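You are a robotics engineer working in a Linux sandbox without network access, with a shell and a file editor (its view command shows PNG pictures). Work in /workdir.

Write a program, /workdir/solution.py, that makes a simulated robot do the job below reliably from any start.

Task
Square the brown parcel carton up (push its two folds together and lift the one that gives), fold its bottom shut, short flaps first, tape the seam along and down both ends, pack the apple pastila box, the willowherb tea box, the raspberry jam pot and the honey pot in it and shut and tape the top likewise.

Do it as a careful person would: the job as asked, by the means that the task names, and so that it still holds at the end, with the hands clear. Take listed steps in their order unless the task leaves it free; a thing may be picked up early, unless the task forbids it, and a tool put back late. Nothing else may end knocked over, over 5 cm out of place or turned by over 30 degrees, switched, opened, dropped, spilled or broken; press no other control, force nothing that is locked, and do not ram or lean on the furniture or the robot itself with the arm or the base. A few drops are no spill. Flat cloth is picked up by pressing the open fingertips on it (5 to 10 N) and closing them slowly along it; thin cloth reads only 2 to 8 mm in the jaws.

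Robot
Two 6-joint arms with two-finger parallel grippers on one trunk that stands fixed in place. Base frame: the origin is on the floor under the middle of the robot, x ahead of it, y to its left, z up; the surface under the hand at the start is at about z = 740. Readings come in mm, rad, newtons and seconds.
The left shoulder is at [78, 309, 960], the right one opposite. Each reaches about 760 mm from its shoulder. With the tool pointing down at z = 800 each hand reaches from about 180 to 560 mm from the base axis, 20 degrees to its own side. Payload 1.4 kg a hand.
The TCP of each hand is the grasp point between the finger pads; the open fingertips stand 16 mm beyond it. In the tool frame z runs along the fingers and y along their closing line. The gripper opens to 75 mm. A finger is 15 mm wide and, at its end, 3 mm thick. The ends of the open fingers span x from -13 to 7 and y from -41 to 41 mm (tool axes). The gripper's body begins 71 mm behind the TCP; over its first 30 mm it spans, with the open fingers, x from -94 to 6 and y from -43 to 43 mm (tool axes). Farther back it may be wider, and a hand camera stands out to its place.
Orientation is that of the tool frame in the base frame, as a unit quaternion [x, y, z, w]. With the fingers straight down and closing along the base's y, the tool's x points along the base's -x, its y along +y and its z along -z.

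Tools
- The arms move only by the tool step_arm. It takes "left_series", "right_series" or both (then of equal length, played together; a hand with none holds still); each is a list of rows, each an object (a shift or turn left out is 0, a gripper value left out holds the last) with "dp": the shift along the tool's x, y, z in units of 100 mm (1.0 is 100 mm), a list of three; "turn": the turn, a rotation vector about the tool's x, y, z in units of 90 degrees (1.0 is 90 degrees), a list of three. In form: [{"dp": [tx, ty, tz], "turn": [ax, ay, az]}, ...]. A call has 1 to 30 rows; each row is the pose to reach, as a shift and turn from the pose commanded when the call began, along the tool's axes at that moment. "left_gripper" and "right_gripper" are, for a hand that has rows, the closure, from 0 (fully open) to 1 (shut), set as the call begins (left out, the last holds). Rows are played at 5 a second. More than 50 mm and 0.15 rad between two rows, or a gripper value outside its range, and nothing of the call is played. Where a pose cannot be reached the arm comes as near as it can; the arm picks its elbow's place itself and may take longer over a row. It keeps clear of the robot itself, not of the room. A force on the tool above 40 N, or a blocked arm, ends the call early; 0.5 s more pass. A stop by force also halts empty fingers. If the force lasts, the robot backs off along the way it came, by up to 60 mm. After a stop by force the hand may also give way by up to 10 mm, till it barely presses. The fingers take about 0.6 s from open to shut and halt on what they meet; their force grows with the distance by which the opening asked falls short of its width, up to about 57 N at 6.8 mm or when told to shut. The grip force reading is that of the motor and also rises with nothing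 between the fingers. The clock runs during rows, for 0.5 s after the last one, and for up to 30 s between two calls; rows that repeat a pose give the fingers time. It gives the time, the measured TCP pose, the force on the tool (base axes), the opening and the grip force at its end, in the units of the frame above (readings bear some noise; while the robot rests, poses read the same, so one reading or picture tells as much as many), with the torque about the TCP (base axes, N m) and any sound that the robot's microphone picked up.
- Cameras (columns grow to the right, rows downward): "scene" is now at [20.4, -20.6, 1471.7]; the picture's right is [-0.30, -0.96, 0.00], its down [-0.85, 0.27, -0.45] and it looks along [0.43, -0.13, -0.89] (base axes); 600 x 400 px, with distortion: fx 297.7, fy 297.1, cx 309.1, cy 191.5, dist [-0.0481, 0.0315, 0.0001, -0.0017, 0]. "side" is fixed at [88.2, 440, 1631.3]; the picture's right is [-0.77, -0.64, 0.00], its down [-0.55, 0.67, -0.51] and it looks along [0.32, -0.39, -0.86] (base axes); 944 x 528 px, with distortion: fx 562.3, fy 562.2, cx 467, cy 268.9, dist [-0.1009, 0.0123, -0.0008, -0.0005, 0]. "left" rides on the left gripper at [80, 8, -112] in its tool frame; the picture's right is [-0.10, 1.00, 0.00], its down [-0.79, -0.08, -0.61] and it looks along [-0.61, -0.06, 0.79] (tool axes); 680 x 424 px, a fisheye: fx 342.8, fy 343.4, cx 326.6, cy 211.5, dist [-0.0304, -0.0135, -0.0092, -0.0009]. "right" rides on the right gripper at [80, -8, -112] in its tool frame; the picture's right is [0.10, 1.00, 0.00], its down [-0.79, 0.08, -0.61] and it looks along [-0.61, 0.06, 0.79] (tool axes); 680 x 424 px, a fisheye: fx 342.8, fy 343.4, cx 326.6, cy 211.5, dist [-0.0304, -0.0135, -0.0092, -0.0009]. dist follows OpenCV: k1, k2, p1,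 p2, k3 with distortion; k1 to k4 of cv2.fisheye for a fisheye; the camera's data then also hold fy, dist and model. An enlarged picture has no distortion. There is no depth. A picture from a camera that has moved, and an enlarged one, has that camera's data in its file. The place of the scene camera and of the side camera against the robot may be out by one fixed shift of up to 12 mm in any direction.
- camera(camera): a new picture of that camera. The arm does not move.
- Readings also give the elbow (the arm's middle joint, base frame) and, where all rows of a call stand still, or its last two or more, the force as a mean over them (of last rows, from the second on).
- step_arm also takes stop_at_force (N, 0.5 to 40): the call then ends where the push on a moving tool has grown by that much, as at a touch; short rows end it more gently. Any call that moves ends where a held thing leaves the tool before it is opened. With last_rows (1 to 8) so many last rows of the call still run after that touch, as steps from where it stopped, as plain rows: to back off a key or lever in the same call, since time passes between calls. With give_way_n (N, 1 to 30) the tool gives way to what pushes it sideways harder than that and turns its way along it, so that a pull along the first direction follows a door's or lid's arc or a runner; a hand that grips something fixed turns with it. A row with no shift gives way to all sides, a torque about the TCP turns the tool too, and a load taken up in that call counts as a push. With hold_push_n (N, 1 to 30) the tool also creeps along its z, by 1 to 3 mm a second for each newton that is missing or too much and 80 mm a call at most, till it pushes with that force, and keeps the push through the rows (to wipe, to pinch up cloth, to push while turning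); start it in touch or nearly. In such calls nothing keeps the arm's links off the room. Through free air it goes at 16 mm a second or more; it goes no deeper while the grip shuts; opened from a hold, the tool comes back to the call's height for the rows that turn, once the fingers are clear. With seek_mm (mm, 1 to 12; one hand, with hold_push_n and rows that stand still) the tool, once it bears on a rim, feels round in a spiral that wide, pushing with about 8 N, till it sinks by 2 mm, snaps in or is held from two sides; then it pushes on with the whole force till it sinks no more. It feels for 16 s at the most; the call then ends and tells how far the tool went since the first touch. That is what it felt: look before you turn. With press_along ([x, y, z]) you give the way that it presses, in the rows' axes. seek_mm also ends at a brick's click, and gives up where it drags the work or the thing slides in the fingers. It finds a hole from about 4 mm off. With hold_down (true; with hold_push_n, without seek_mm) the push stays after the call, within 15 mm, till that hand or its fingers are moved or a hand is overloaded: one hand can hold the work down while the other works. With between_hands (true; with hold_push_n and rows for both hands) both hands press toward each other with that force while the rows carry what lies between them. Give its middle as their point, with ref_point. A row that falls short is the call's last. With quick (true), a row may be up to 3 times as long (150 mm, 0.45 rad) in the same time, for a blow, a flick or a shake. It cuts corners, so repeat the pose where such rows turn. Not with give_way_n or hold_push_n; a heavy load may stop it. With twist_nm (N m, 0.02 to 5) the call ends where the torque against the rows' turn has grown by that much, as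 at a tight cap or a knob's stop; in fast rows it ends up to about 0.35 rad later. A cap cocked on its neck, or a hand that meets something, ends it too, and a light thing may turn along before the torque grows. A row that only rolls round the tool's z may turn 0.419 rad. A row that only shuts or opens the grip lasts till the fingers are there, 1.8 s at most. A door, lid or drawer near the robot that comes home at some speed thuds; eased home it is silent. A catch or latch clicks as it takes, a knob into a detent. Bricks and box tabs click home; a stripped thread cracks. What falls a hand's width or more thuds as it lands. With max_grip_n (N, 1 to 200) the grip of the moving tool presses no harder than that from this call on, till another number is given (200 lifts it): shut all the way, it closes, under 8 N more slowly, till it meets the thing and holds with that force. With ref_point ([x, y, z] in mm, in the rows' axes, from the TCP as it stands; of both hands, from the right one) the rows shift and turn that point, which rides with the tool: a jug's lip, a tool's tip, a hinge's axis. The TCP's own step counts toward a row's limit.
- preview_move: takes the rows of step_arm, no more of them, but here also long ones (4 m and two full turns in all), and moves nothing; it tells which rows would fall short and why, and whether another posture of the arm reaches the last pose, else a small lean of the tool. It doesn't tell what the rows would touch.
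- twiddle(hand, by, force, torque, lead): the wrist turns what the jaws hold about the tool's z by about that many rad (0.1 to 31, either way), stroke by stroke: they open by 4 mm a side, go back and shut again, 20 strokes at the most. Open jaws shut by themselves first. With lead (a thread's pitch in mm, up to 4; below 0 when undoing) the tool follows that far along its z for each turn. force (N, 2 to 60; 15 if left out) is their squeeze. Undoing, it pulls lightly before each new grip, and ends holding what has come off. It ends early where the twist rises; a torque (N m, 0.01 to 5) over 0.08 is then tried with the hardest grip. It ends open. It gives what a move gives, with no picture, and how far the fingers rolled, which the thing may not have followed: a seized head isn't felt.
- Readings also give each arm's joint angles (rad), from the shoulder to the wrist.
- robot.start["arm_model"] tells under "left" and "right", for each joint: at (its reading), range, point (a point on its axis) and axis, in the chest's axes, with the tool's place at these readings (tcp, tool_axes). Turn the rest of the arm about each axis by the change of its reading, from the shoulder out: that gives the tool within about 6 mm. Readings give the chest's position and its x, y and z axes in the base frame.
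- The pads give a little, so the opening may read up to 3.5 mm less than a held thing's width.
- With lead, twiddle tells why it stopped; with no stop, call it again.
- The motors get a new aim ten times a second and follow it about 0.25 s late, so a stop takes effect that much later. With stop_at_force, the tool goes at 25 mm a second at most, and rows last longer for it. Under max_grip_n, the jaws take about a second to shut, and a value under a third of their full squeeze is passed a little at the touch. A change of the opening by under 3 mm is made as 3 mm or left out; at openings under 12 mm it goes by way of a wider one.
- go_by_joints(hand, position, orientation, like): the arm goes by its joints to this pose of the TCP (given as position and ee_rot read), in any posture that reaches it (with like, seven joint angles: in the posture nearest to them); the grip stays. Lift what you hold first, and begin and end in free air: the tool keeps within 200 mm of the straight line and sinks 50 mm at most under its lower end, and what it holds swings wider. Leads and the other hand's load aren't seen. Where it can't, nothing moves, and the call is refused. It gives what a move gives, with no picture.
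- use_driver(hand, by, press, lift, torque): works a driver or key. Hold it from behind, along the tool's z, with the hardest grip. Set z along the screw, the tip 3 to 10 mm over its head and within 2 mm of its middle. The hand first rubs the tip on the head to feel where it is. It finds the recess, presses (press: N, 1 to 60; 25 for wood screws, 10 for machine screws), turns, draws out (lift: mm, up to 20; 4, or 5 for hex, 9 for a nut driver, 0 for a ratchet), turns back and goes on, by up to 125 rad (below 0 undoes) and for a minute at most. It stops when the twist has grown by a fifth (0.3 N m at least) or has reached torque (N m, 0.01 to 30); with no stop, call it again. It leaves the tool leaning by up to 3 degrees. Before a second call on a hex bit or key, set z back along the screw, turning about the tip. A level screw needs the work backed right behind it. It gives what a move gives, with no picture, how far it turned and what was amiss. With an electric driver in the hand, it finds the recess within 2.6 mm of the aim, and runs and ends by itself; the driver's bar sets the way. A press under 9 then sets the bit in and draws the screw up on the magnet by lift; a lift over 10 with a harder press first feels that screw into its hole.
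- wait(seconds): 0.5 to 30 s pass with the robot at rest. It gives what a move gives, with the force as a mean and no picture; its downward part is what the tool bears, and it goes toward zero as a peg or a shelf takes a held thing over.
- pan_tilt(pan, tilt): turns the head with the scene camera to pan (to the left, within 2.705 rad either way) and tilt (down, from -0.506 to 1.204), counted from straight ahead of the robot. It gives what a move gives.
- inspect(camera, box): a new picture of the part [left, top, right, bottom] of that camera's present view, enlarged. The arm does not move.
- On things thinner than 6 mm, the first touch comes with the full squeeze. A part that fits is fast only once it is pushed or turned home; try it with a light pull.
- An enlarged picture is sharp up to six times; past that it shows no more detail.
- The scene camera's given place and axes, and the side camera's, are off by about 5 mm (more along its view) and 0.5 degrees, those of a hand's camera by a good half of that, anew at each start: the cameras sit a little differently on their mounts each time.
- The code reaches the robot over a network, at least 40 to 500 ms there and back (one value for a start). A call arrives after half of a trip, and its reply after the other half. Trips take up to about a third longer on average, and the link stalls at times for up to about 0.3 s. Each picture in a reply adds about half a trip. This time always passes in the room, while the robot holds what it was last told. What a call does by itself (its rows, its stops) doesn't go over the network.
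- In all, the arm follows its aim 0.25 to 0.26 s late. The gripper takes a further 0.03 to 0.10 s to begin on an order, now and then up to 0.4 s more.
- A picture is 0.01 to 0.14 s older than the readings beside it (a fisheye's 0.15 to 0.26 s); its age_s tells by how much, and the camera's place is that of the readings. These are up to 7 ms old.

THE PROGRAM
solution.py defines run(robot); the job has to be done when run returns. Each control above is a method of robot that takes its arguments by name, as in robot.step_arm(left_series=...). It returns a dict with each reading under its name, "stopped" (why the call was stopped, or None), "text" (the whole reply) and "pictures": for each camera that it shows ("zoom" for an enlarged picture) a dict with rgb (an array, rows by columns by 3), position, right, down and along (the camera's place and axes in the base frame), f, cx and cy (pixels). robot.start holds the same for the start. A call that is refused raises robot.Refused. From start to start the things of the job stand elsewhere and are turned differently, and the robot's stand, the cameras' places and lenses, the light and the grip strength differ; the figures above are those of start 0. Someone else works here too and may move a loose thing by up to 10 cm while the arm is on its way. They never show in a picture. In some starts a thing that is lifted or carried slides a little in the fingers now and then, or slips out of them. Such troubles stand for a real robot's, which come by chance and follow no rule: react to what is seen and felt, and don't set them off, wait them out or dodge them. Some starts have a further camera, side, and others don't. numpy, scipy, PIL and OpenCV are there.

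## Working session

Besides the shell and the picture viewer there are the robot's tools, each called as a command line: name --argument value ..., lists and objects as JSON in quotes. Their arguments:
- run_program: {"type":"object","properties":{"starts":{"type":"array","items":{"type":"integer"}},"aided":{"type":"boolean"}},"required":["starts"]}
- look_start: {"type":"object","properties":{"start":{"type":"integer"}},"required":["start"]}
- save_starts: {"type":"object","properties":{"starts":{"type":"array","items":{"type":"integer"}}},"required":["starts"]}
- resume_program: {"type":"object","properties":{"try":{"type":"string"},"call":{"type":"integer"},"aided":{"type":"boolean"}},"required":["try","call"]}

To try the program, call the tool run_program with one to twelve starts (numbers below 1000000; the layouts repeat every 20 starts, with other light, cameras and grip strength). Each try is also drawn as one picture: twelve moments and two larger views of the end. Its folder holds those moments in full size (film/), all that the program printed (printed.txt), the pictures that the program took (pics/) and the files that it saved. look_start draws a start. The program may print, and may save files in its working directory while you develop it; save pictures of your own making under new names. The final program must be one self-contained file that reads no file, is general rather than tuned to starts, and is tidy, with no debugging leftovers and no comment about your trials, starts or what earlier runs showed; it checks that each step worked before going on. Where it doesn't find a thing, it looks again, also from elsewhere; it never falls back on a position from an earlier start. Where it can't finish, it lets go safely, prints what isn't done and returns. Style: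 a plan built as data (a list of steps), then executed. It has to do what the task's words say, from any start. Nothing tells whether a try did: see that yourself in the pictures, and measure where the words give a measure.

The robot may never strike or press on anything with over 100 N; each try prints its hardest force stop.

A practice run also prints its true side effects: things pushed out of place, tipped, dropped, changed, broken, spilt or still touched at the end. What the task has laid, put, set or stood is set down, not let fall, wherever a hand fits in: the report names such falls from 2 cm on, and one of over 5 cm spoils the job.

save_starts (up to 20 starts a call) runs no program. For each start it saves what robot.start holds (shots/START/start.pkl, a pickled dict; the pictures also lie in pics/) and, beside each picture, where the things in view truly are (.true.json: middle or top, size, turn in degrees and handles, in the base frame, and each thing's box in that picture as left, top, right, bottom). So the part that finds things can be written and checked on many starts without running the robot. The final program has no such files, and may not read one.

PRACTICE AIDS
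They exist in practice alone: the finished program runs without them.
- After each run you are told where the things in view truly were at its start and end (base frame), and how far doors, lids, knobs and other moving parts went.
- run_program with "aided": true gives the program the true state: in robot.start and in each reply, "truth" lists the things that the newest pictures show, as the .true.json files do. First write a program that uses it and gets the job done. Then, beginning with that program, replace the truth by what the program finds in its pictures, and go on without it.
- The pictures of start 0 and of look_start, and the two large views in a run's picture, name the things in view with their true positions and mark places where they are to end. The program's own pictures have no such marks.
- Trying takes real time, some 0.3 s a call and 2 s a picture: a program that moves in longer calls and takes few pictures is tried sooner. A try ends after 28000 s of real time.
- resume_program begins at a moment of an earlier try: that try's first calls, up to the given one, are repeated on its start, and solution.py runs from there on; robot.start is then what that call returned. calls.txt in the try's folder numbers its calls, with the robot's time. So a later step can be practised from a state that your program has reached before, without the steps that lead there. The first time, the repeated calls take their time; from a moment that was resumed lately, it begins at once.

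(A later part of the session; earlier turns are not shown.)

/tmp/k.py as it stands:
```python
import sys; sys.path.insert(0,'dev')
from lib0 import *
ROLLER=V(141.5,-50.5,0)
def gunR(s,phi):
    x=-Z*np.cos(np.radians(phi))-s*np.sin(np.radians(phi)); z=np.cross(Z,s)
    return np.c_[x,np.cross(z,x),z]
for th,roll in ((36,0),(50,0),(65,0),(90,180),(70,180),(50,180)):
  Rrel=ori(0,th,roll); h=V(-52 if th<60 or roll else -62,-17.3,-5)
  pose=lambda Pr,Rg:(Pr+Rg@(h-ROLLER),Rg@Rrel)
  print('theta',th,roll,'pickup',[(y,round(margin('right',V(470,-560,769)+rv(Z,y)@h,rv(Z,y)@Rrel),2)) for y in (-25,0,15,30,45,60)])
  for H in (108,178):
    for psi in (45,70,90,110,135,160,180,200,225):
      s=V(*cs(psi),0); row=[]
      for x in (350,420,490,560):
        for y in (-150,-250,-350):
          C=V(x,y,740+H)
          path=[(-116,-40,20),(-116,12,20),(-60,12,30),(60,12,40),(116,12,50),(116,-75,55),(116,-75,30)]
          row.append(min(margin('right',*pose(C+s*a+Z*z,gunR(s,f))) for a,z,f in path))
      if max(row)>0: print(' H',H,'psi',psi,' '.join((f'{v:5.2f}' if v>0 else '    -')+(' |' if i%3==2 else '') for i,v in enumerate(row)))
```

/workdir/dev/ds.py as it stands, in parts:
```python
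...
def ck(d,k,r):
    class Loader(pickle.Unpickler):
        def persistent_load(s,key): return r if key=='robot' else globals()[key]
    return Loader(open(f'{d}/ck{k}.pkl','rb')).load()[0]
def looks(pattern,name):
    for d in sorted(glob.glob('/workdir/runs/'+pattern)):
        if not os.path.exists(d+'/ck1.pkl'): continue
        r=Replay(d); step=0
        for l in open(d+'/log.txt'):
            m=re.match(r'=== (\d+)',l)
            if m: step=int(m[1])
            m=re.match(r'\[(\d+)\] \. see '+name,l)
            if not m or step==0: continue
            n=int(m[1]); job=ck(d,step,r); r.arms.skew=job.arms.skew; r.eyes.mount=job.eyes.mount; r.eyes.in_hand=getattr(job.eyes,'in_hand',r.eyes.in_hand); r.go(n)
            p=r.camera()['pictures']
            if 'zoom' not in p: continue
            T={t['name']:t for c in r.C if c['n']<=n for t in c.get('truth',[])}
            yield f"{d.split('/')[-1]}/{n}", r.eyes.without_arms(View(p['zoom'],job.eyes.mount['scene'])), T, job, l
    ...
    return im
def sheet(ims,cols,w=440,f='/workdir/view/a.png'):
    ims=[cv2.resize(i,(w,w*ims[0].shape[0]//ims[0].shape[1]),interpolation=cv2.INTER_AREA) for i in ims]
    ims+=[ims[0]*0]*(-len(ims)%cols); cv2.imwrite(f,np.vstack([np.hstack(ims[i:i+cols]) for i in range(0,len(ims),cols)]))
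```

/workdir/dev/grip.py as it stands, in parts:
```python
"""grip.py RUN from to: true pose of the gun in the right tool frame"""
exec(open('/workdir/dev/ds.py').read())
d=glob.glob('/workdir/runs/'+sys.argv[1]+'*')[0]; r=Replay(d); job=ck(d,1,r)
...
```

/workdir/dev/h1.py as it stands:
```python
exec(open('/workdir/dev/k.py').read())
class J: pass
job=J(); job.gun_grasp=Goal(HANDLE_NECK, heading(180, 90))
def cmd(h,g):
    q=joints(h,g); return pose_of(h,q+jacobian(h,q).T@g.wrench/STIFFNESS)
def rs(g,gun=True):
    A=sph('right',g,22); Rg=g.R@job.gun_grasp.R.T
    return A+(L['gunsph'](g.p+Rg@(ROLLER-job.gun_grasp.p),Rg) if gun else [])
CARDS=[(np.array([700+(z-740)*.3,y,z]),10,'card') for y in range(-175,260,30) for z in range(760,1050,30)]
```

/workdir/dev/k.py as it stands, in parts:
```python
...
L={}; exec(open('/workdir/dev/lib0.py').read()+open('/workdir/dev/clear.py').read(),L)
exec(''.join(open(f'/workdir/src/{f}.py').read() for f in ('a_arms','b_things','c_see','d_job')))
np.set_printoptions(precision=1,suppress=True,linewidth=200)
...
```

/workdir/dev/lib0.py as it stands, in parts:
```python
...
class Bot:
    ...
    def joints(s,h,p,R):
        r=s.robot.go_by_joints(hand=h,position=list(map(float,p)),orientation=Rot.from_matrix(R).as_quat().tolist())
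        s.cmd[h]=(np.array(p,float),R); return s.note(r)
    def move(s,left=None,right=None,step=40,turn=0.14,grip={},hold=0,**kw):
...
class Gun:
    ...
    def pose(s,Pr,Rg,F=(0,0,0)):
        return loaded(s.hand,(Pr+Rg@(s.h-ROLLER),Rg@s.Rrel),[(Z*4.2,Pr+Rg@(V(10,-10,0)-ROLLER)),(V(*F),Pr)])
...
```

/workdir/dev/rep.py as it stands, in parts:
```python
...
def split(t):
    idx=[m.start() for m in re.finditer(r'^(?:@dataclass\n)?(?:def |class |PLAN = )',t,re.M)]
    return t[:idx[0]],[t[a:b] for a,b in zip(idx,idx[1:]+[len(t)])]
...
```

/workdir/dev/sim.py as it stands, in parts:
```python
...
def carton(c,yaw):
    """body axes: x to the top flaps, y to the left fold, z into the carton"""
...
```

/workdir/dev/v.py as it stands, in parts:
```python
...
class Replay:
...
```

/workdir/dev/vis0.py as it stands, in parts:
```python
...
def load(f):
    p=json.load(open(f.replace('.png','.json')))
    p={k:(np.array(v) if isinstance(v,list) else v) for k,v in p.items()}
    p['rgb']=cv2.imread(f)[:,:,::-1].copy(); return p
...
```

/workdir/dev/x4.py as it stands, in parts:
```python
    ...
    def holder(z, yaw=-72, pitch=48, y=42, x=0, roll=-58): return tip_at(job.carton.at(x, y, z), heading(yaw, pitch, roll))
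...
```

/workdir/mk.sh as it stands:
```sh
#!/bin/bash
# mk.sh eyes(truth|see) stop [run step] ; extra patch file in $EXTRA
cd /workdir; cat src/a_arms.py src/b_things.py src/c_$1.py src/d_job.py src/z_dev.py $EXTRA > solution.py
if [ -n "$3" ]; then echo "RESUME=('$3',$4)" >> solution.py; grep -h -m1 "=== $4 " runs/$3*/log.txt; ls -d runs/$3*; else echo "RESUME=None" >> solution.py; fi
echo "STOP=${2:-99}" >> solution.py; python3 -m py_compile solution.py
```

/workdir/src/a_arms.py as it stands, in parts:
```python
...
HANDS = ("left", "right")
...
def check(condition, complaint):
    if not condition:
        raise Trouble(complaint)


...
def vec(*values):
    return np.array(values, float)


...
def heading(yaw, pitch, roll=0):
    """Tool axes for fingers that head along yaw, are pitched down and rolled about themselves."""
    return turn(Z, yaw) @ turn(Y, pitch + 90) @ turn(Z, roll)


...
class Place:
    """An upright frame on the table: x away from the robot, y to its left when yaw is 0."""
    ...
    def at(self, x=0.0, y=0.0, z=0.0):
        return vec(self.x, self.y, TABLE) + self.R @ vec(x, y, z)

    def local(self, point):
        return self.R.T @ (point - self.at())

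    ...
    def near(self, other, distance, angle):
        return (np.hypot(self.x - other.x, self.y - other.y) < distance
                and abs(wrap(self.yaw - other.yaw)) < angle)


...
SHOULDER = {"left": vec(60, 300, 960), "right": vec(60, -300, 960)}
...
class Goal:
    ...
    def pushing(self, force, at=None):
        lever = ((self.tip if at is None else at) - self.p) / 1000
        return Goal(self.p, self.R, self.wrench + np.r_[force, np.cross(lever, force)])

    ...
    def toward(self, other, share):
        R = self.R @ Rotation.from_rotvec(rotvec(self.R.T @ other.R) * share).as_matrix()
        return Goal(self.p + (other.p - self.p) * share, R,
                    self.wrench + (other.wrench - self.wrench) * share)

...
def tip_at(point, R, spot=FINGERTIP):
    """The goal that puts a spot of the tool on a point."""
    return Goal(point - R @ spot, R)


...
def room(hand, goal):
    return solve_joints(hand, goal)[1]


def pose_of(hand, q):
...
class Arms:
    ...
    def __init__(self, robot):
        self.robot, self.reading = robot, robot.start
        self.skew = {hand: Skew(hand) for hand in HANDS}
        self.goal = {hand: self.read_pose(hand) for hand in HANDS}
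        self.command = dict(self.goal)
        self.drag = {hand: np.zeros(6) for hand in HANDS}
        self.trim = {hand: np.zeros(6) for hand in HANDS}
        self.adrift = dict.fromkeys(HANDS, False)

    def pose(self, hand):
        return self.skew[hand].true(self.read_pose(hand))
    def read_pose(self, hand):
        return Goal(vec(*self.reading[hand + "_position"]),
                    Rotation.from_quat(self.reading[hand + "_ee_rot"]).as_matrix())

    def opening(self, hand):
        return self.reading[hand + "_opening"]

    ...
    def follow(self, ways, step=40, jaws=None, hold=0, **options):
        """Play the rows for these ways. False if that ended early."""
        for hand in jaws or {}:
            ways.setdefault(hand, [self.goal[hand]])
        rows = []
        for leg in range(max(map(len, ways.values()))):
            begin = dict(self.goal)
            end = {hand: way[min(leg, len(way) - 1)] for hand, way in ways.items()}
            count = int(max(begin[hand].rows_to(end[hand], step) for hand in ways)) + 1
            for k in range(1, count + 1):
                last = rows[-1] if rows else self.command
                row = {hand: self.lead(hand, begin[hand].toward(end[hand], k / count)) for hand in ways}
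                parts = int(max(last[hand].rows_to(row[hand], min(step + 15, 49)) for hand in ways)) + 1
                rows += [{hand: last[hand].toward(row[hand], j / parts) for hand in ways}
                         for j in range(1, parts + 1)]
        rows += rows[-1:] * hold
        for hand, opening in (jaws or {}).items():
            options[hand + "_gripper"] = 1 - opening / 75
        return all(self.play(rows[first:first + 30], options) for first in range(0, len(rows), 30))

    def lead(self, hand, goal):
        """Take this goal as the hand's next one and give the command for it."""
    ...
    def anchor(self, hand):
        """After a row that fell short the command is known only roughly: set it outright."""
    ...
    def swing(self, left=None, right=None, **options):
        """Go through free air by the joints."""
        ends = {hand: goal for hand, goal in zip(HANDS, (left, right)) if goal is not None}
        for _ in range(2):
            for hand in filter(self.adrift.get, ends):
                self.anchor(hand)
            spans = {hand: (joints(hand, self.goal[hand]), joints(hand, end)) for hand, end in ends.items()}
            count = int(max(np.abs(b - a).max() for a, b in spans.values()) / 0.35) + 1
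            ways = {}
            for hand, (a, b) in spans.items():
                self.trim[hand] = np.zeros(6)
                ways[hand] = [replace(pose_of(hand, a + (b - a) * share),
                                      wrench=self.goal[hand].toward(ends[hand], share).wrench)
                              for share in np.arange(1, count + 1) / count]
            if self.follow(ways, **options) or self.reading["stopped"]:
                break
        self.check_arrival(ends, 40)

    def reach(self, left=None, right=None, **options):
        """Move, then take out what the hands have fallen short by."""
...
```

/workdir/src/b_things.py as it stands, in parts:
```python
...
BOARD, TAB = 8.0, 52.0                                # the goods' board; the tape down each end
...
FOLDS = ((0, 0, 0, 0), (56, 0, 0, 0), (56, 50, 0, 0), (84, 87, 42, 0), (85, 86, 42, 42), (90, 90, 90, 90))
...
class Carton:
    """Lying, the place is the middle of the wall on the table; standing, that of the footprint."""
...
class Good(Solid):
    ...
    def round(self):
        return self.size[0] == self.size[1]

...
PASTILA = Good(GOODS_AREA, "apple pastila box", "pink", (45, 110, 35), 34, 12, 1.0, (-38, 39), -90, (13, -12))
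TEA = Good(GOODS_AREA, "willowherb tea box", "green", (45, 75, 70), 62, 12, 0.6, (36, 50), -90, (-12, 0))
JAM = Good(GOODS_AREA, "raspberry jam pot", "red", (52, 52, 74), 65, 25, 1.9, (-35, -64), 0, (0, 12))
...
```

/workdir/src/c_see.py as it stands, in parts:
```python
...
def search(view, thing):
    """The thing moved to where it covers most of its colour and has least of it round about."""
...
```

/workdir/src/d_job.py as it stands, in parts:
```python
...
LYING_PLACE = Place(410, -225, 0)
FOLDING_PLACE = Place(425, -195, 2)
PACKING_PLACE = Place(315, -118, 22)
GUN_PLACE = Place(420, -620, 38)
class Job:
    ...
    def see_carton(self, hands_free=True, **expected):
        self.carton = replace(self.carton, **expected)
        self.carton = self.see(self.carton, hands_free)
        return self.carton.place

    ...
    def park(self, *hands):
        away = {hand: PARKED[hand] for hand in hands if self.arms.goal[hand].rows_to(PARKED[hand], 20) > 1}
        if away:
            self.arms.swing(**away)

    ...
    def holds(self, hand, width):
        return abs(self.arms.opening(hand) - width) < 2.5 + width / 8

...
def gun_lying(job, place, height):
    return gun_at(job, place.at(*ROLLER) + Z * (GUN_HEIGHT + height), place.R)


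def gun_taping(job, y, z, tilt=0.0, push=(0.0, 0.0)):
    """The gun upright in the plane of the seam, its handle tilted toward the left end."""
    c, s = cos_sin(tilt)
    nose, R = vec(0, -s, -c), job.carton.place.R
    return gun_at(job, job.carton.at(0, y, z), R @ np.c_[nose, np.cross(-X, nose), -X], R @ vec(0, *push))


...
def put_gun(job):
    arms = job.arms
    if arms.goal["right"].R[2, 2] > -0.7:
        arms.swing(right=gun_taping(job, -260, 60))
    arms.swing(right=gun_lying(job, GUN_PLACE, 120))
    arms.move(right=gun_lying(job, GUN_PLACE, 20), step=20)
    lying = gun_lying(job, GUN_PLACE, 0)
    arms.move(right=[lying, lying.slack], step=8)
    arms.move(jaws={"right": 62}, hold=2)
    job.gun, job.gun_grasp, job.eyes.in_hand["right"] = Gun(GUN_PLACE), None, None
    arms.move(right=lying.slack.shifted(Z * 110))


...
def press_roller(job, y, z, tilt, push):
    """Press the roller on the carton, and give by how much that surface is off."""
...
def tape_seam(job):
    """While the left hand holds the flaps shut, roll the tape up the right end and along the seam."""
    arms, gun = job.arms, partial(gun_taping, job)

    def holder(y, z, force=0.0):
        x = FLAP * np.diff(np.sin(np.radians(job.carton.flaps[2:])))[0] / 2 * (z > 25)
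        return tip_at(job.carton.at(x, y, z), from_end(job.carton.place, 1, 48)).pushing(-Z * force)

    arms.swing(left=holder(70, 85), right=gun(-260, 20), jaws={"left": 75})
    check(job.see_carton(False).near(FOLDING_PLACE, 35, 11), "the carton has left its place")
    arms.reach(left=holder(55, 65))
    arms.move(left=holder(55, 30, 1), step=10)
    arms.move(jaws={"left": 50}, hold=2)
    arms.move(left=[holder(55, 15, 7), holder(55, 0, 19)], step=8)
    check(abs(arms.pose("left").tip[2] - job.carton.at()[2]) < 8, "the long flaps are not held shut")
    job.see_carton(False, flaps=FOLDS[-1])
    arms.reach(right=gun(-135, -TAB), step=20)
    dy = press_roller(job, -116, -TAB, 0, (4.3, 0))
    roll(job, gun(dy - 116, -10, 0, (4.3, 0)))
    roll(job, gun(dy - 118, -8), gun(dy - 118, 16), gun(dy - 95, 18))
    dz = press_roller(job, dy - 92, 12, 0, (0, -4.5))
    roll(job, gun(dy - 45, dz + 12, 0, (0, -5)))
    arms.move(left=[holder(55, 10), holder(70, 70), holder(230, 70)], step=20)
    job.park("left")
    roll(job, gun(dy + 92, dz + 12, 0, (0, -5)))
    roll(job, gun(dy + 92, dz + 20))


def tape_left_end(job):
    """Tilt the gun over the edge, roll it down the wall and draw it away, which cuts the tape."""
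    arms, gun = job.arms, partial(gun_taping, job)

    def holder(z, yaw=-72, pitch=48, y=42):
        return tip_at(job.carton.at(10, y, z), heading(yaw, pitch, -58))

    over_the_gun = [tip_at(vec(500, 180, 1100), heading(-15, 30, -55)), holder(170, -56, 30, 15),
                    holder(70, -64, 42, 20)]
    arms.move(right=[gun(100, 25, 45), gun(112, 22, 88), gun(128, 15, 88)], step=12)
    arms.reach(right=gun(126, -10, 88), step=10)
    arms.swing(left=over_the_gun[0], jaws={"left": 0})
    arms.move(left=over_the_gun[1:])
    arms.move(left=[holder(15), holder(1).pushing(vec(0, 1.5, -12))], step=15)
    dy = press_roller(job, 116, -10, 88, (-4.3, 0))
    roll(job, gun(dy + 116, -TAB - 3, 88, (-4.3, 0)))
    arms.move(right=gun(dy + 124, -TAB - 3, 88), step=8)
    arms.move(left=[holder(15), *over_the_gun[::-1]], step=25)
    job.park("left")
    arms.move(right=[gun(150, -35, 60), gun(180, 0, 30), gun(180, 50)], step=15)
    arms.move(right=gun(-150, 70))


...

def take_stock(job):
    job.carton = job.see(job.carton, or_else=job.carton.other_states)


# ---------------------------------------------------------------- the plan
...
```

run_program --starts '[10]' --aided true

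```text
start 10: the program ran to its end; ended at 68 s after 738 calls; force stops 0; side effects: none; picture: runs/074_start10/film.png
truly, at the start (base frame, mm): brown parcel carton middle [439.0, -137.0, 742.0], turned -79.0 degrees; apple pastila box middle [507.0, 97.0, 765.0], turned -80.0 degrees; brown parcel carton inside top [396.0, -146.0, 813.0], turned -79.0 degrees; willowherb tea box middle [590.0, 111.0, 783.0], turned -80.0 degrees; raspberry jam pot middle [413.0, 125.0, 785.0], turned -80.0 degrees; honey pot middle [428.0, 39.0, 785.0], turned -80.0 degrees; brown parcel carton left bottom flap middle [353.0, -124.0, 748.0], turned to 0.0 degrees (shut 90.0, open 0.0); brown parcel carton front bottom flap middle [355.0, -154.0, 742.0], turned to 0.0 degrees (shut 90.0, open 0.0); brown parcel carton left wall middle [434.0, -107.0, 748.0], turned to 2.0 degrees (shut 90.0, open 0.0); brown parcel carton back bottom flap middle [382.0, -291.0, 751.0], turned to 0.0 degrees (shut 90.0, open 0.0); parcel goods board middle [500.0, 95.0, 744.0], turned -80.0 degrees; brown parcel carton right bottom flap middle [392.0, -320.0, 744.0], turned to -0.0 degrees (shut 90.0, open 0.0); brown parcel carton back wall middle [467.0, -274.0, 751.0], turned to 178.0 degrees (shut 90.0, open 0.0); brown parcel carton left top flap middle [514.0, -91.0, 748.0], turned to 0.0 degrees (shut 90.0, open 0.0); brown parcel carton right wall middle [473.0, -304.0, 744.0], turned to 2.0 degrees (shut 90.0, open 0.0); brown parcel carton front top flap middle [524.0, -120.0, 742.0], turned to 0.0 degrees (shut 90.0, open 0.0)
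truly, at the end (base frame, mm): brown parcel carton middle [439.0, -137.0, 742.0], turned -79.0 degrees; apple pastila box middle [507.0, 97.0, 765.0], turned -80.0 degrees; brown parcel carton inside top [396.0, -146.0, 813.0], turned -79.0 degrees; willowherb tea box middle [590.0, 111.0, 783.0], turned -80.0 degrees; raspberry jam pot middle [413.0, 125.0, 785.0], turned -80.0 degrees; honey pot middle [428.0, 39.0, 785.0], turned -80.0 degrees; brown parcel carton left wall middle [434.0, -107.0, 748.0], turned to 2.0 degrees (shut 90.0, open 0.0); brown parcel carton left bottom flap middle [353.0, -124.0, 748.0], turned to 0.0 degrees (shut 90.0, open 0.0); parcel goods board middle [500.0, 95.0, 744.0], turned -80.0 degrees; brown parcel carton front bottom flap middle [355.0, -154.0, 742.0], turned to 0.0 degrees (shut 90.0, open 0.0); brown parcel carton left top flap middle [514.0, -91.0, 748.0], turned to 0.0 degrees (shut 90.0, open 0.0); brown parcel carton front top flap middle [524.0, -120.0, 742.0], turned to 0.0 degrees (shut 90.0, open 0.0); brown parcel carton back wall middle [467.0, -274.0, 751.0], turned to 178.0 degrees (shut 90.0, open 0.0); brown parcel carton back bottom flap middle [382.0, -291.0, 751.0], turned to 0.0 degrees (shut 90.0, open 0.0); brown parcel carton right wall middle [473.0, -304.0, 744.0], turned to 2.0 degrees (shut 90.0, open 0.0); brown parcel carton back top flap middle [551.0, -257.0, 751.0], turned to 0.0 degrees (shut 90.0, open 0.0)
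truly, parts that move: brown parcel carton left bottom flap turns from 90 (shut) to 0 (open) degrees: 0 at the start, 0 to 0 on the way, 0 at the end; brown parcel carton front bottom flap turns from 90 (shut) to 0 (open) degrees: 0 at the start, 0 to 0 on the way, 0 at the end; brown parcel carton left wall turns from 90 (shut) to 0 (open) degrees: 2 at the start, 2 to 2 on the way, 2 at the end; brown parcel carton back bottom flap turns from 90 (shut) to 0 (open) degrees: 0 at the start, 0 to 0 on the way, 0 at the end; brown parcel carton right bottom flap turns from 90 (shut) to 0 (open) degrees: -0 at the start, -0 to -0 on the way, -0 at the end; brown parcel carton back wall turns from 90 (shut) to 0 (open) degrees: 178 at the start, 178 to 178 on the way, 178 at the end; brown parcel carton left top flap turns from 90 (shut) to 0 (open) degrees: 0 at the start, 0 to 0 on the way, 0 at the end; brown parcel carton right wall turns from 90 (shut) to 0 (open) degrees: 2 at the start, 2 to 2 on the way, 2 at the end
```

```bash
cd /workdir && cat > /tmp/q.py <<'EOF'
exec(open('/workdir/dev/h1.py').read()); import pickle,collections
D=pickle.load(open('/workdir/runs/074_start10/prev.pkl','rb'))
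print(collections.Counter((h,re.sub(r'[-\d.]+','#',t)[:110]) for h,_,_,t in D).most_common(12))
print([t for *_,t in D if 'other arm' in t][0])
EOF
python3 /tmp/q.py
```

```text
[(('left', 'every row is in reach'), 291), (('right', 'every row is in reach'), 207), (('right', "right hand would fall short: row # (row #: the arm would meet the robot's body; short by # mm and # rad; no cl"), 91), (('left', 'left hand would fall short: row # (row #: the arm would meet the other arm; short by # mm and # rad; no clear '), 68), (('right', 'right hand would fall short: row # (row #: the arm would meet the other arm; short by # mm and # rad; no clear'), 59), (('right', "right hand would fall short: row # (row #: the arm would meet the robot's body; short by # mm and # rad; anoth"), 3), (('left', 'left hand would fall short: row # (row #: the arm would meet the other arm; short by # mm and # rad; another p'), 1)]
right hand would fall short: row 1 (row 1: the arm would meet the other arm; short by 197.0 mm and 0.541 rad; no clear posture reaches the last pose from here)
```

```bash
cd /workdir && cat > dev/selfcol.py <<'EOF'
exec(open('/workdir/dev/h1.py').read()); import pickle,collections
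def parts(h,g):
    q=joints(h,g); p,R=g.p,g.R; e=vec(np.cos(q[0]),np.sin(q[0]),0); fp=q[1]+q[2]-np.pi/2; pitch=fp+q[3]
    S=SHOULDER[h]+20*e; E=S+264*(np.sin(q[1])*e+np.cos(q[1])*Z); f=np.cos(fp)*e-np.sin(fp)*Z; n=np.sin(fp)*e+np.cos(fp)*Z
    W4=E+245*f+60*n; W5=W4+74*(np.cos(pitch)*e-np.sin(pitch)*Z); t=lambda *a:p+R@vec(*a); s=lambda a,b,k:np.linspace(a,b,k)
    return dict(upper=s(S,E,12),E=E[None],link=s(E,W4,12),fore=s(E+60*n+30*f,W4,12),W4=W4[None],W5=W5[None],body=s(W5,t(-44,0,-90),4),axis=s(W5,p,8),plate=np.array([t(x,y,-78) for x in(-82,-6) for y in(-33,33)]),cam=t(83,0,-119)[None])
def gaps(A,B): return np.array([[np.linalg.norm(a[:,None]-b[None],axis=2).min() for b in B.values()] for a in A.values()])
EOF
cat > /tmp/q.py <<'EOF'
exec(open('/workdir/dev/selfcol.py').read())
from scipy.optimize import minimize
from scipy.special import logsumexp
D=pickle.load(open('/workdir/runs/074_start10/prev.pkl','rb')); G=[];y=[];Q=[];yb=[]
for h,q0,q,t in D:
    g={x:pose_of(x,q0[x]) for x in HANDS}; e=pose_of(h,q)
    if h=='right' and 'other arm' not in t: Q.append((q,parts(h,e))); yb.append('body' in t)
    if 'body' in t: continue
    G.append(np.min([gaps(*[parts(x,g[x].toward(e,s) if x==h else g[x]) for x in HANDS]) for s in(.25,.5,.75,1)],0)); y.append('other arm' in t)
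G=np.array(G); y=np.array(y)*2-1; N=list(parts('left',g['left']))
def loss(r):
    m=-logsumexp(-(G-r[:,None]-r[None]).reshape(len(G),-1)/2,1)*2; return np.logaddexp(0,y*m/3).sum()+1e-3*(r**2).sum()/10
best=min((minimize(loss,np.random.default_rng(s).uniform(10,60,len(N)),method='L-BFGS-B') for s in range(8)),key=lambda r:r.fun); r=best.x
M=(G-r[:,None]-r[None]).reshape(len(G),-1); print(dict(zip(N,r.round().tolist())),'wrong',((M.min(1)<0)!=(y>0)).sum(), np.sort(M.min(1)[(M.min(1)<0)!=(y>0)]).round())
print(collections.Counter((N[k//len(N)],N[k%len(N)]) for k in M.argmin(1)[y>0]))
yb=np.array(yb); F={f'q{i}':[np.degrees(q[i]) for q,_ in Q] for i in range(6)}
for n in N:
    for a in range(3): F[n+'xyz'[a]]=[p[n][:,a].min() for _,p in Q]
    F[n+'r']=[np.hypot(*p[n][:,:2].T).min() for _,p in Q]
R=[]
for k,v in F.items():
    v=np.array(v); R.append(min((int(((v*s<t*s)!=yb).sum()),k,round(t),s) for t in v for s in(1,-1)))
print(sorted(R)[:6])
EOF
python3 /tmp/q.py
```

```text
{'upper': 50.0, 'E': 80.0, 'link': -0.0, 'fore': 51.0, 'W4': -0.0, 'W5': 66.0, 'body': -0.0, 'axis': -16.0, 'plate': 16.0, 'cam': 11.0} wrong 21 [-14. -10.  -6.  -3.  -2.  -1.  -1.  -0.  -0.   0.   0.   1.   2.   3.   5.   6.   9.  12.  13.  13.  16.]
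Counter({('fore', 'fore'): 42, ('upper', 'W5'): 25, ('cam', 'fore'): 21, ('E', 'W5'): 10, ('cam', 'E'): 7, ('E', 'fore'): 7, ('fore', 'E'): 3, ('W5', 'cam'): 3, ('fore', 'W5'): 2, ('W5', 'axis'): 2, ('fore', 'cam'): 2, ('E', 'plate'): 1, ('W5', 'plate'): 1, ('fore', 'plate'): 1, ('plate', 'cam'): 1})
[(22, 'W4r', 218, 1), (29, 'W4x', 205, 1), (30, 'W5r', 272, 1), (30, 'axisr', 272, 1), (30, 'bodyr', 272, 1), (32, 'W5x', 231, 1)]
```

```bash
cd /workdir && cat >> dev/selfcol.py <<'EOF'
RAD=vec(50,80,0,51,0,66,0,-16,16,11)
def margin(l,r):
    A=parts('left',l); N=list(A); M=gaps(A,parts('right',r))-RAD[:,None]-RAD[None]; o=np.argsort(M.ravel())[:3]
    return [(round(M.ravel()[k]),N[k//10]+'-'+N[k%10]) for k in o]
EOF
cat > /tmp/q3.py <<'EOF'
exec(open('/workdir/dev/selfcol.py').read()); exec(open('/workdir/dev/ds.py').read())
for d in sorted(glob.glob('/workdir/runs/07[23]*')):
  r=Replay(d); txt=open(d+'/log.txt').read()
  for k in (16,43):
    if not os.path.exists(f'{d}/ck{k}.pkl'): continue
    j=ck(d,k,r); a=j.arms; new='073' in d
    H=tip_at(j.carton.at(*((10,42) if new else (-12,35)),1),heading(*((-72,48) if new else (-70,47)),-58)).pushing(vec(0,1.5,-12))
    cl=a.lead('left',H); cr=a.lead('right',gun_taping(j,116,-10,88,(-4.3,0))); c2=a.lead('right',gun_taping(j,124,-55,88))
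    seg=txt.split(f'=== {k} ')[1].split('===')[0]; P=parts('right',c2)
    print(d[-11:],k,'ARM' if 'other arm' in seg else '   ','BODY' if "robot's body" in seg else '    ',margin(cl,cr),P['W4'][0].round(),P['W5'][0].round())
for h,c in(('left',cl),('right',cr)): P=parts(h,c); print(h,np.degrees(joints(h,c)).round(),{k:P[k][0].round().tolist() for k in('E','W4','W5','cam')},c.p.round())
D=pickle.load(open('/workdir/runs/074_start10/prev.pkl','rb'))
import matplotlib; matplotlib.use('Agg'); import matplotlib.pyplot as pl
f,ax=pl.subplots(2,3,figsize=(13,7))
for h,q0,q,t in D:
    if h=='right' and 'other' not in t:
        P=parts(h,pose_of(h,q))
        for i,k in enumerate(('W4','W5')):
            for j_,(a,b) in enumerate(((0,1),(0,2),(1,2))): ax[i,j_].plot(P[k][0][a],P[k][0][b],'r.' if 'body' in t else 'g.'); ax[i,j_].set_title(k+' '+'xyz'[a]+'xyz'[b])
pl.tight_layout(); pl.savefig('/workdir/view/a.png',dpi=90)
EOF
python3 /tmp/q3.py 2>&1 | tail -24
```

```text
/072_start6 16          [(19, 'E-fore'), (29, 'fore-fore'), (33, 'upper-W5')] [218. 102. 914.] [245. 170. 925.]
/072_start6 43          [(15, 'E-fore'), (22, 'fore-fore'), (45, 'upper-fore')] [224. 102. 847.] [251. 170. 858.]
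/072_start7 16          [(5, 'E-fore'), (22, 'fore-fore'), (27, 'E-W5')] [255.  98. 909.] [288. 164. 912.]
/072_start8 16          [(11, 'E-fore'), (25, 'fore-fore'), (36, 'E-W5')] [226. 105. 913.] [254. 173. 918.]
/072_start9 16          [(7, 'E-fore'), (24, 'fore-fore'), (27, 'E-W5')] [232.  99. 912.] [261. 167. 918.]
/072_start9 43 ARM      [(6, 'E-fore'), (15, 'fore-fore'), (36, 'upper-fore')] [255. 111. 846.] [287. 178. 851.]
073_start10 16 ARM      [(10, 'E-fore'), (18, 'E-W5'), (22, 'upper-W5')] [213.  93. 908.] [239. 161. 916.]
073_start10 43 ARM BODY [(10, 'E-fore'), (36, 'fore-fore'), (40, 'upper-fore')] [205.  82. 839.] [231. 151. 847.]
073_start11 16 ARM      [(9, 'E-W5'), (12, 'E-fore'), (22, 'upper-W5')] [227.  90. 906.] [256. 158. 914.]
073_start12 16          [(19, 'E-fore'), (28, 'E-W5'), (33, 'upper-W5')] [220.  94. 914.] [248. 163. 921.]
073_start12 43          [(21, 'E-fore'), (37, 'fore-fore'), (43, 'cam-cam')] [212.  89. 846.] [239. 157. 853.]
073_start13 16          [(18, 'E-fore'), (32, 'E-W5'), (35, 'upper-W5')] [222. 100. 906.] [250. 169. 910.]
073_start13 43          [(18, 'E-fore'), (34, 'cam-cam'), (41, 'fore-fore')] [221.  92. 836.] [248. 160. 840.]
073_start14 16          [(17, 'E-fore'), (22, 'E-W5'), (31, 'upper-W5')] [221.  88. 915.] [249. 156. 921.]
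073_start14 43          [(18, 'E-fore'), (33, 'fore-fore'), (41, 'cam-cam')] [215.  88. 846.] [242. 156. 854.]
073_start15 16          [(9, 'E-fore'), (22, 'E-W5'), (33, 'fore-fore')] [233.  96. 912.] [262. 163. 914.]
073_start15 43 ARM      [(12, 'E-fore'), (34, 'fore-fore'), (40, 'cam-cam')] [224.  92. 849.] [252. 160. 851.]
left [-43.  58.  70.  30. 104. -29.] {'E': [237.0, 134.0, 1101.0], 'W4': [405.0, -25.0, 1001.0], 'W5': [426.0, -44.0, 932.0], 'cam': [311.0, -33.0, 861.0]} [ 402. -104.  773.]
right [ 66.  62.  93. -64. 157. -94.] {'E': [164.0, -70.0, 1085.0], 'W4': [230.0, 76.0, 889.0], 'W5': [260.0, 143.0, 889.0], 'cam': [305.0, 16.0, 899.0]} [426.  96. 892.]
Traceback (most recent call last):
  File "/tmp/q3.py", line 13, in <module>
    import matplotlib; matplotlib.use('Agg'); import matplotlib.pyplot as pl
    ^^^^^^^^^^^^^^^^^
ModuleNotFoundError: No module named 'matplotlib'
```

```bash
cd /workdir && cat > /tmp/q4.py <<'EOF'
exec(open('/workdir/dev/selfcol.py').read())
from scipy.optimize import differential_evolution
def ev(v,F,ends=('top','bottom'),verbose=False):
    cx,cy,cw,x,y,yaw,pitch,roll,tilt=v; out=[]
    for end in ends:
        job.carton=Carton(Place(cx,cy,cw),end,90,FOLDS[-1])
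        H=tip_at(job.carton.at(x,y,1),heading(yaw,pitch,roll)).pushing(vec(0,1.5,-F)); cl=cmd('left',H)
        G=gun_taping(job,116,-10,tilt,(-4.3,0)); G2=gun_taping(job,124,-55,tilt); cr=cmd('right',G)
        try: real=L['gap'](sph('left',H),rs(G)); low=L['gap'](rs(G2),GOODS)[0] if end=='bottom' else min(c[2]-r-748 for c,r,n in rs(G2))
        except TypeError: return 99
        def dist(p): d=np.abs(job.carton.place.local(p)-[0,0,0])-[73,104,job.carton.at()[2]-740]; return np.linalg.norm(np.maximum(d,0))+min(d.max(),0)
        box=min(dist(c)-r for c,r,n in sph('left',H) if n!='finger')
        m=margin(cl,cr); w=min(parts('right',g)['W4'][0][0] for g in(cmd('right',G2),cmd('right',gun_taping(job,116,-55,tilt,(-4.3,0)))))
        o=[m[0][0]-12,(real[0]-5)*1.5,(min(room('left',cl),room('left',H))-.05)*80,min(room('right',cr),room('right',cmd('right',G2)))*100,w-207 if end=='top' else 99,low*2,box*2]
        if verbose: print(end,m,real,np.round(o))
        out+=o
    return -min(out)
ev([425,-195,2,10,42,-72,48,-58,88],12,verbose=True)
ev([425,-195,0,-12,35,-70,47,-58,88],12,verbose=True)
for F in (12,9):
    r=differential_evolution(ev,[(415,445),(-205,-175),(-3,8),(-25,25),(10,65),(-95,-50),(35,60),(-100,-20),(82,96)],args=(F,),popsize=6,maxiter=45,seed=1,polish=False)
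    print(F,r.x.round(),-r.fun); ev(r.x,F,verbose=True)
EOF
time python3 /tmp/q4.py
```

```text
top [(20, 'cam-cam'), (25, 'E-fore'), (43, 'fore-fore')] (19, 'plate', 'roll') [ 8. 21. 41. 31. 18. 66. 60.]
bottom [(23, 'E-fore'), (26, 'E-W5'), (27, 'cam-cam')] (19, 'plate', 'roll') [11. 21. 26. 32. 99. 70. 60.]
top [(23, 'fore-fore'), (28, 'E-fore'), (36, 'W5-cam')] (20, 'wrist', 'roll') [11. 22. 55. 30. 29. 66. 58.]
bottom [(29, 'fore-fore'), (30, 'E-fore'), (41, 'cam-cam')] (20, 'wrist', 'roll') [17. 22. 40. 30. 99. 62. 58.]
12 [ 432. -175.    1.  -15.   40.  -73.   49.  -68.   93.] 29.284161894178283
top [(42, 'E-fore'), (42, 'fore-fore'), (44, 'cam-cam')] (26, 'wrist', 'roll') [30. 32. 60. 31. 29. 31. 58.]
bottom [(42, 'E-fore'), (46, 'cam-cam'), (47, 'fore-fore')] (26, 'wrist', 'roll') [30. 32. 45. 31. 99. 38. 58.]
9 [ 436. -176.    1.   15.   42.  -59.   48.  -62.   93.] 31.5
top [(44, 'fore-fore'), (44, 'E-fore'), (56, 'W5-cam')] (26, 'plate', 'roll') [32. 32. 59. 32. 33. 32. 59.]
bottom [(45, 'E-fore'), (49, 'fore-fore'), (60, 'W5-cam')] (26, 'plate', 'roll') [33. 32. 44. 32. 99. 34. 59.]
real	2m6.560s
user	2m2.064s
sys	0m4.155s
```

```bash
cd /workdir && python3 -c "
import pickle
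C=pickle.load(open('/workdir/runs/073_start10/calls.pkl','rb'))
print({k:v for k,v in C[171].items() if k!='truth' and not k.startswith(('left','right','chest'))}); print(set(C[171])-set(C[170]))" && python3 - <<'EOF'
def edit(f):
    global s,name; name=f; s=open(f).read()
def sub(a,b,n=1):
    global s
    assert s.count(a)==n,(a,s.count(a)); s=s.replace(a,b); open(name,'w').write(s)
edit('src/d_job.py')
sub('FOLDING_PLACE = Place(425, -195, 2)','FOLDING_PLACE = Place(432, -180, 1)')
sub('return abs(self.arms.opening(hand) - width) < 2.5 + width / 8','return 0.8 * width - 2 < self.arms.opening(hand) < 1.3 * width + 2')
edit('src/b_things.py')
sub('(45, 75, 70), 62, 12, 0.6, (36, 50), -90, (-12, 0))','(45, 75, 70), 54, 12, 0.6, (36, 50), -90, (-12, -8))')
EOF
cat > dev/ed.py <<'EOF'
def edit(f):
    global s,name; name='/workdir/src/'+f+'.py'; s=open(name).read()
def sub(a,b,n=1):
    global s
    assert s.count(a)==n,(a,s.count(a)); s=s.replace(a,b); open(name,'w').write(s)
EOF
```

```text
{'stopped': None, 'clock': 348.9, 'head pan, tilt': [-0.421, 0.918], 'heard': 'rip', 'n': 172, 'call': 'step_arm'}
{'heard'}
```

```bash
cd /workdir && python3 - <<'EOF'
exec(open('dev/ed.py').read())
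edit('a_arms')
sub('''        self.adrift = dict.fromkeys(HANDS, False)
''','''        self.adrift = dict.fromkeys(HANDS, False)
        self.heard = ""
''')
sub('''            ways.setdefault(hand, [self.goal[hand]])
        rows = []
''','''            ways.setdefault(hand, [self.goal[hand]])
        for hand in filter(self.adrift.get, ways):
            self.anchor(hand)
        rows = []
''')
sub('''            for hand in filter(self.adrift.get, ends):
                self.anchor(hand)
''','')
sub('''        stopped, short = self.reading["stopped"], re.search(r"out of reach\\D*(\\d+)", self.reading["text"])
        self.command.update(rows[min(int(short[1]), len(rows)) - 1 if short else -1])
        if not stopped and not short:
            return True
        for hand in rows[0]:
            self.goal[hand], self.drag[hand], self.trim[hand] = self.pose(hand), np.zeros(6), np.zeros(6)
            self.adrift[hand] = not stopped
            if stopped:
                self.command[hand] = self.read_pose(hand)
        return False
''','''        self.heard += self.reading.get("heard") or ""
        stopped = self.reading["stopped"]
        short = re.search(r"(\\w+) hand out of reach\\D*(\\d+)(?:.*?short by ([\\d.]+))?", self.reading["text"])
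        if not stopped and not short:
            self.command.update(rows[-1])
            return True
        for hand in rows[0]:
            self.goal[hand], self.drag[hand], self.trim[hand] = self.pose(hand), np.zeros(6), np.zeros(6)
            self.adrift[hand] = not stopped
            if stopped:
                self.command[hand] = self.read_pose(hand)
            else:
                before, last = (row[hand] for row in [self.command, *rows][:int(short[2]) + 1][-2:])
                missing = float(short[3] or 0) * (hand == short[1])
                self.command[hand] = last.toward(before, min(missing / (np.linalg.norm(last.p - before.p) + 0.1), 1))
        return False
''')
edit('d_job')
sub('''    def holder(z, yaw=-72, pitch=48, y=42):
        return tip_at(job.carton.at(10, y, z), heading(yaw, pitch, -58))

    over_the_gun = [tip_at(vec(500, 180, 1100), heading(-15, 30, -55)), holder(170, -56, 30, 15),
                    holder(70, -64, 42, 20)]
    arms.move(right=[gun(100, 25, 45), gun(112, 22, 88), gun(128, 15, 88)], step=12)
    arms.reach(right=gun(126, -10, 88), step=10)
''','''    def holder(z, yaw=-73, pitch=49, y=40):
        return tip_at(job.carton.at(-15, y, z), heading(yaw, pitch, -66))

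    place, tilt = job.carton.place, 92
    check(job.see_carton(False).near(place, 12, 5), "the carton has left its place")
    over_the_gun = [tip_at(vec(500, 180, 1100), heading(-15, 30, -55)), holder(170, -56, 30, 15),
                    holder(70, -64, 42, 20)]
    arms.move(right=[gun(100, 25, 45), gun(112, 22, tilt), gun(128, 15, tilt)], step=12)
    arms.reach(right=gun(126, -10, tilt), step=10)
''')
sub('''vec(0, 1.5, -12))], step=15)
    dy = press_roller(job, 116, -10, 88, (-4.3, 0))
    roll(job, gun(dy + 116, -TAB - 3, 88, (-4.3, 0)))
    arms.move(right=gun(dy + 124, -TAB - 3, 88), step=8)
''','''vec(0, 1.5, -11))], step=15, within=20)
    dy = press_roller(job, 116, -10, tilt, (-4.3, 0))
    roll(job, gun(dy + 116, -TAB - 3, tilt, (-4.3, 0)))
    arms.move(right=gun(dy + 124, -TAB - 3, tilt), step=8)
''')
sub('''    arms.reach(right=gun(-135, -TAB), step=20)
''','''    arms.reach(right=gun(-135, -TAB), step=20)
    arms.heard = ""
''')
sub('''    roll(job, gun(dy - 45, dz + 12, 0, (0, -5)))
''','''    roll(job, gun(dy - 45, dz + 12, 0, (0, -5)))
    check("rip" in arms.heard or job.attempt, "the tape does not unroll")
''')
sub('''    arms.move(right=gun_lying(job, GUN_PLACE, 20), step=20)
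    lying = gun_lying(job, GUN_PLACE, 0)
    arms.move(right=[lying, lying.slack], step=8)
''','''    arms.move(right=gun_lying(job, GUN_PLACE, 20), step=16, within=80)
    lying = gun_lying(job, GUN_PLACE, 0)
    arms.move(right=[lying, lying.slack], step=8, within=80)
''')
sub('''def take_stock(job):
''','''def take_stock(job):
    check(not job.gun_grasp, "the tape gun is still in the hand")
    job.park(*HANDS)
''')
EOF
awk '/=== 15 .* retry/,/=== 17/' runs/073_start10/log.txt | sed 's/| c([^)]*) y[-0-9]* t90//; s/hand out of reach, approached as far as the arm can/OOR/' | grep -E "===|R\(" | cut -c1-130 | head -44
```

```text
=== 15 @216 tape_seam t=444 cpu=20 retry
[217] tape_seam:1316 L(423,-132,1001) e(-2,1,1) F(1,0,0) o75 R(463,-495,1122) e(1,0,0) F(2,-2,-4) o22 
[224] tape_seam:1324 R(458,-372,1050) e(-1,0,0) F(1,-2,-2) o22 
[225] press_roller:1301 R(457,-350,1048) e(-1,3,-2) F(1,-5,-3) o22 
[226] press_roller:1301 R(456,-346,1049) e(-1,-1,-1) F(1,-6,-5) o22 
[227] tape_seam:1326 R(456,-345,1090) e(-1,-1,-3) F(0,-5,-6) o22  heard: rip
[228] tape_seam:1327 R(455,-324,1125) e(0,-1,4) F(1,-2,-5) o22 
[229] press_roller:1301 R(455,-323,1123) e(0,-3,8) F(1,0,3) o22  heard: rip
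[230] press_roller:1301 R(455,-323,1122) e(-1,-2,0) F(0,1,-2) o22 
[231] tape_seam:1329 R(452,-277,1122) e(-1,-4,-1) F(1,-1,2) o22  heard: rip
[234] tape_seam:1332 R(447,-138,1122) e(0,-2,0) F(-1,-2,0) o22  heard: rip, rip, rip
[235] tape_seam:1333 R(447,-138,1128) e(1,-1,-2) F(1,0,-6) o22 
=== 16 @235 tape_left_end t=482 cpu=21 retry
[236] tape_left_end:1345 R(434,108,973) e(0,-1,4) F(-2,-4,-3) o22 
[237] tape_left_end:1346 R(433,107,949) e(-1,-1,4) F(-1,1,-4) o22 
[238] tape_left_end:1346 R(434,107,946) e(0,-1,1) F(0,0,-3) o22 
[242] press_roller:1301 R(434,107,946) e(-1,9,1) F(1,-1,-4) o22  right OOR: row 1 (row 1: the arm would meet the other arm; short 
[243] press_roller:1301 R(433,102,936) e(-1,-5,-9) F(-2,-4,-2) o22 
[244] tape_left_end:1351 R(433,96,887) e(-2,-7,-12) F(-2,-2,-4) o22 
[245] tape_left_end:1352 R(428,123,895) e(-6,12,-5) F(0,-1,-3) o22 
[249] tape_left_end:1355 R(444,-41,1146) e(2,16,-7) F(0,3,-4) o22  heard: snap
[250] tape_left_end:1356 R(474,-372,1160) e(15,15,-13) F(-2,0,-5) o22 
=== 17 @250 put_gun t=521 cpu=21 retry
=== 15 @291 tape_seam t=589 cpu=24 retry
[292] tape_seam:1316 L(421,-127,1000) e(-1,0,0) F(-4,5,-2) o75 R(455,-490,1123) e(0,-1,1) F(0,-1,-2) o22 
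[299] tape_seam:1324 R(453,-366,1051) e(-1,0,1) F(1,-2,-6) o22 
[300] press_roller:1301 R(453,-344,1049) e(0,3,-1) F(0,-5,-3) o22 
[301] press_roller:1301 R(452,-341,1050) e(-1,-1,-1) F(1,-6,-4) o22 
[302] tape_seam:1326 R(451,-339,1089) e(-2,-1,-4) F(0,-4,-6) o22  heard: rip
[303] tape_seam:1327 R(451,-320,1124) e(-1,-2,4) F(0,-1,-4) o22 
[304] press_roller:1301 R(452,-317,1123) e(0,-3,8) F(0,-1,3) o22  heard: rip
[305] press_roller:1301 R(451,-318,1123) e(0,-3,1) F(0,-1,-2) o22 
[306] tape_seam:1329 R(449,-272,1122) e(-1,-4,0) F(0,-2,0) o22  heard: rip
[309] tape_seam:1332 R(445,-134,1122) e(1,-3,0) F(0,-3,1) o22  heard: rip, rip, rip
[310] tape_seam:1333 R(445,-133,1128) e(1,-2,-2) F(1,0,-4) o22 
=== 16 @310 tape_left_end t=628 cpu=25 retry
[311] tape_left_end:1345 R(433,115,973) e(0,-1,4) F(0,-3,-3) o22 
[312] tape_left_end:1346 R(434,113,949) e(0,-1,4) F(0,0,-3) o22 
[313] tape_left_end:1346 R(432,113,945) e(-1,-2,0) F(0,-2,-2) o22 
[317] press_roller:1301 R(433,110,943) e(-1,5,-2) F(0,0,-4) o22  right OOR: row 1 (row 1: the arm would meet the other arm; short 
[318] press_roller:1301 R(433,101,943) e(-1,-9,-2) F(0,2,-4) o22 
[319] press_roller:1301 R(434,99,934) e(0,-3,-11) F(0,4,-4) o22 
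[320] tape_left_end:1351 R(434,100,897) e(-1,1,-3) F(-1,1,-3) o22  heard: rip
[321] tape_left_end:1352 R(432,113,901) e(-2,6,1) F(0,-3,-3) o22 
```

```bash
cd /workdir && sed -i 's/check("rip" in arms.heard or job.attempt, /check("rip" in arms.heard, /' src/d_job.py && ./mk.sh see && python3 dev/dry2.py 2 6 19 2>&1 | cut -c1-130 | awk '!s[$0]++' | grep -v "stand_carton\|open_carton" | head -60
```

```text
START 2
   !! gap (20, 'finger', 'carton+10')    [65] approach:873 R(419,-79,
   !! gap (14, 'finger', 'carton+10')    [73] fold_right_flap:1136 L(
   !! gap (-29, 'finger', 'carton+10')    [161] leave_end_walls:1062 L
   !! gap (20, 'heel', 'honey', '+10')    [178] pick_good:1397 L(529,1
   !! gap (20, 'heel', 'honey', '+10')    [179] pick_good:1398 L(529,1
   !! gap (-13, 'cam', 'carton+10')    [238] leave_end_walls:1062 L
   !! gap (14, 'finger', 'carton+10')    [249] fold_right_flap:1136 L
=== 47 @340 ALL DONE t=786

START 6
   !! gap (24, 'cam', 'honey', '+10')    [50] set_corners:1011 L(409,
   !! gap (19, 'heel', 'willo', '+10')    [177] pick_good:1397 L(478,9
   !! gap (19, 'heel', 'willo', '+10')    [178] pick_good:1398 L(478,9
   !! gap (-13, 'cam', 'carton+10')    [237] leave_end_walls:1062 L
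   !! gap (14, 'finger', 'carton+10')    [248] fold_right_flap:1136 L
=== 47 @339 ALL DONE t=784
START 19
   !! gap (19, 'heel', 'honey', '+10')    [178] pick_good:1397 L(505,1
   !! gap (19, 'heel', 'honey', '+10')    [179] pick_good:1398 L(505,1
=== 47 @340 ALL DONE t=784
```

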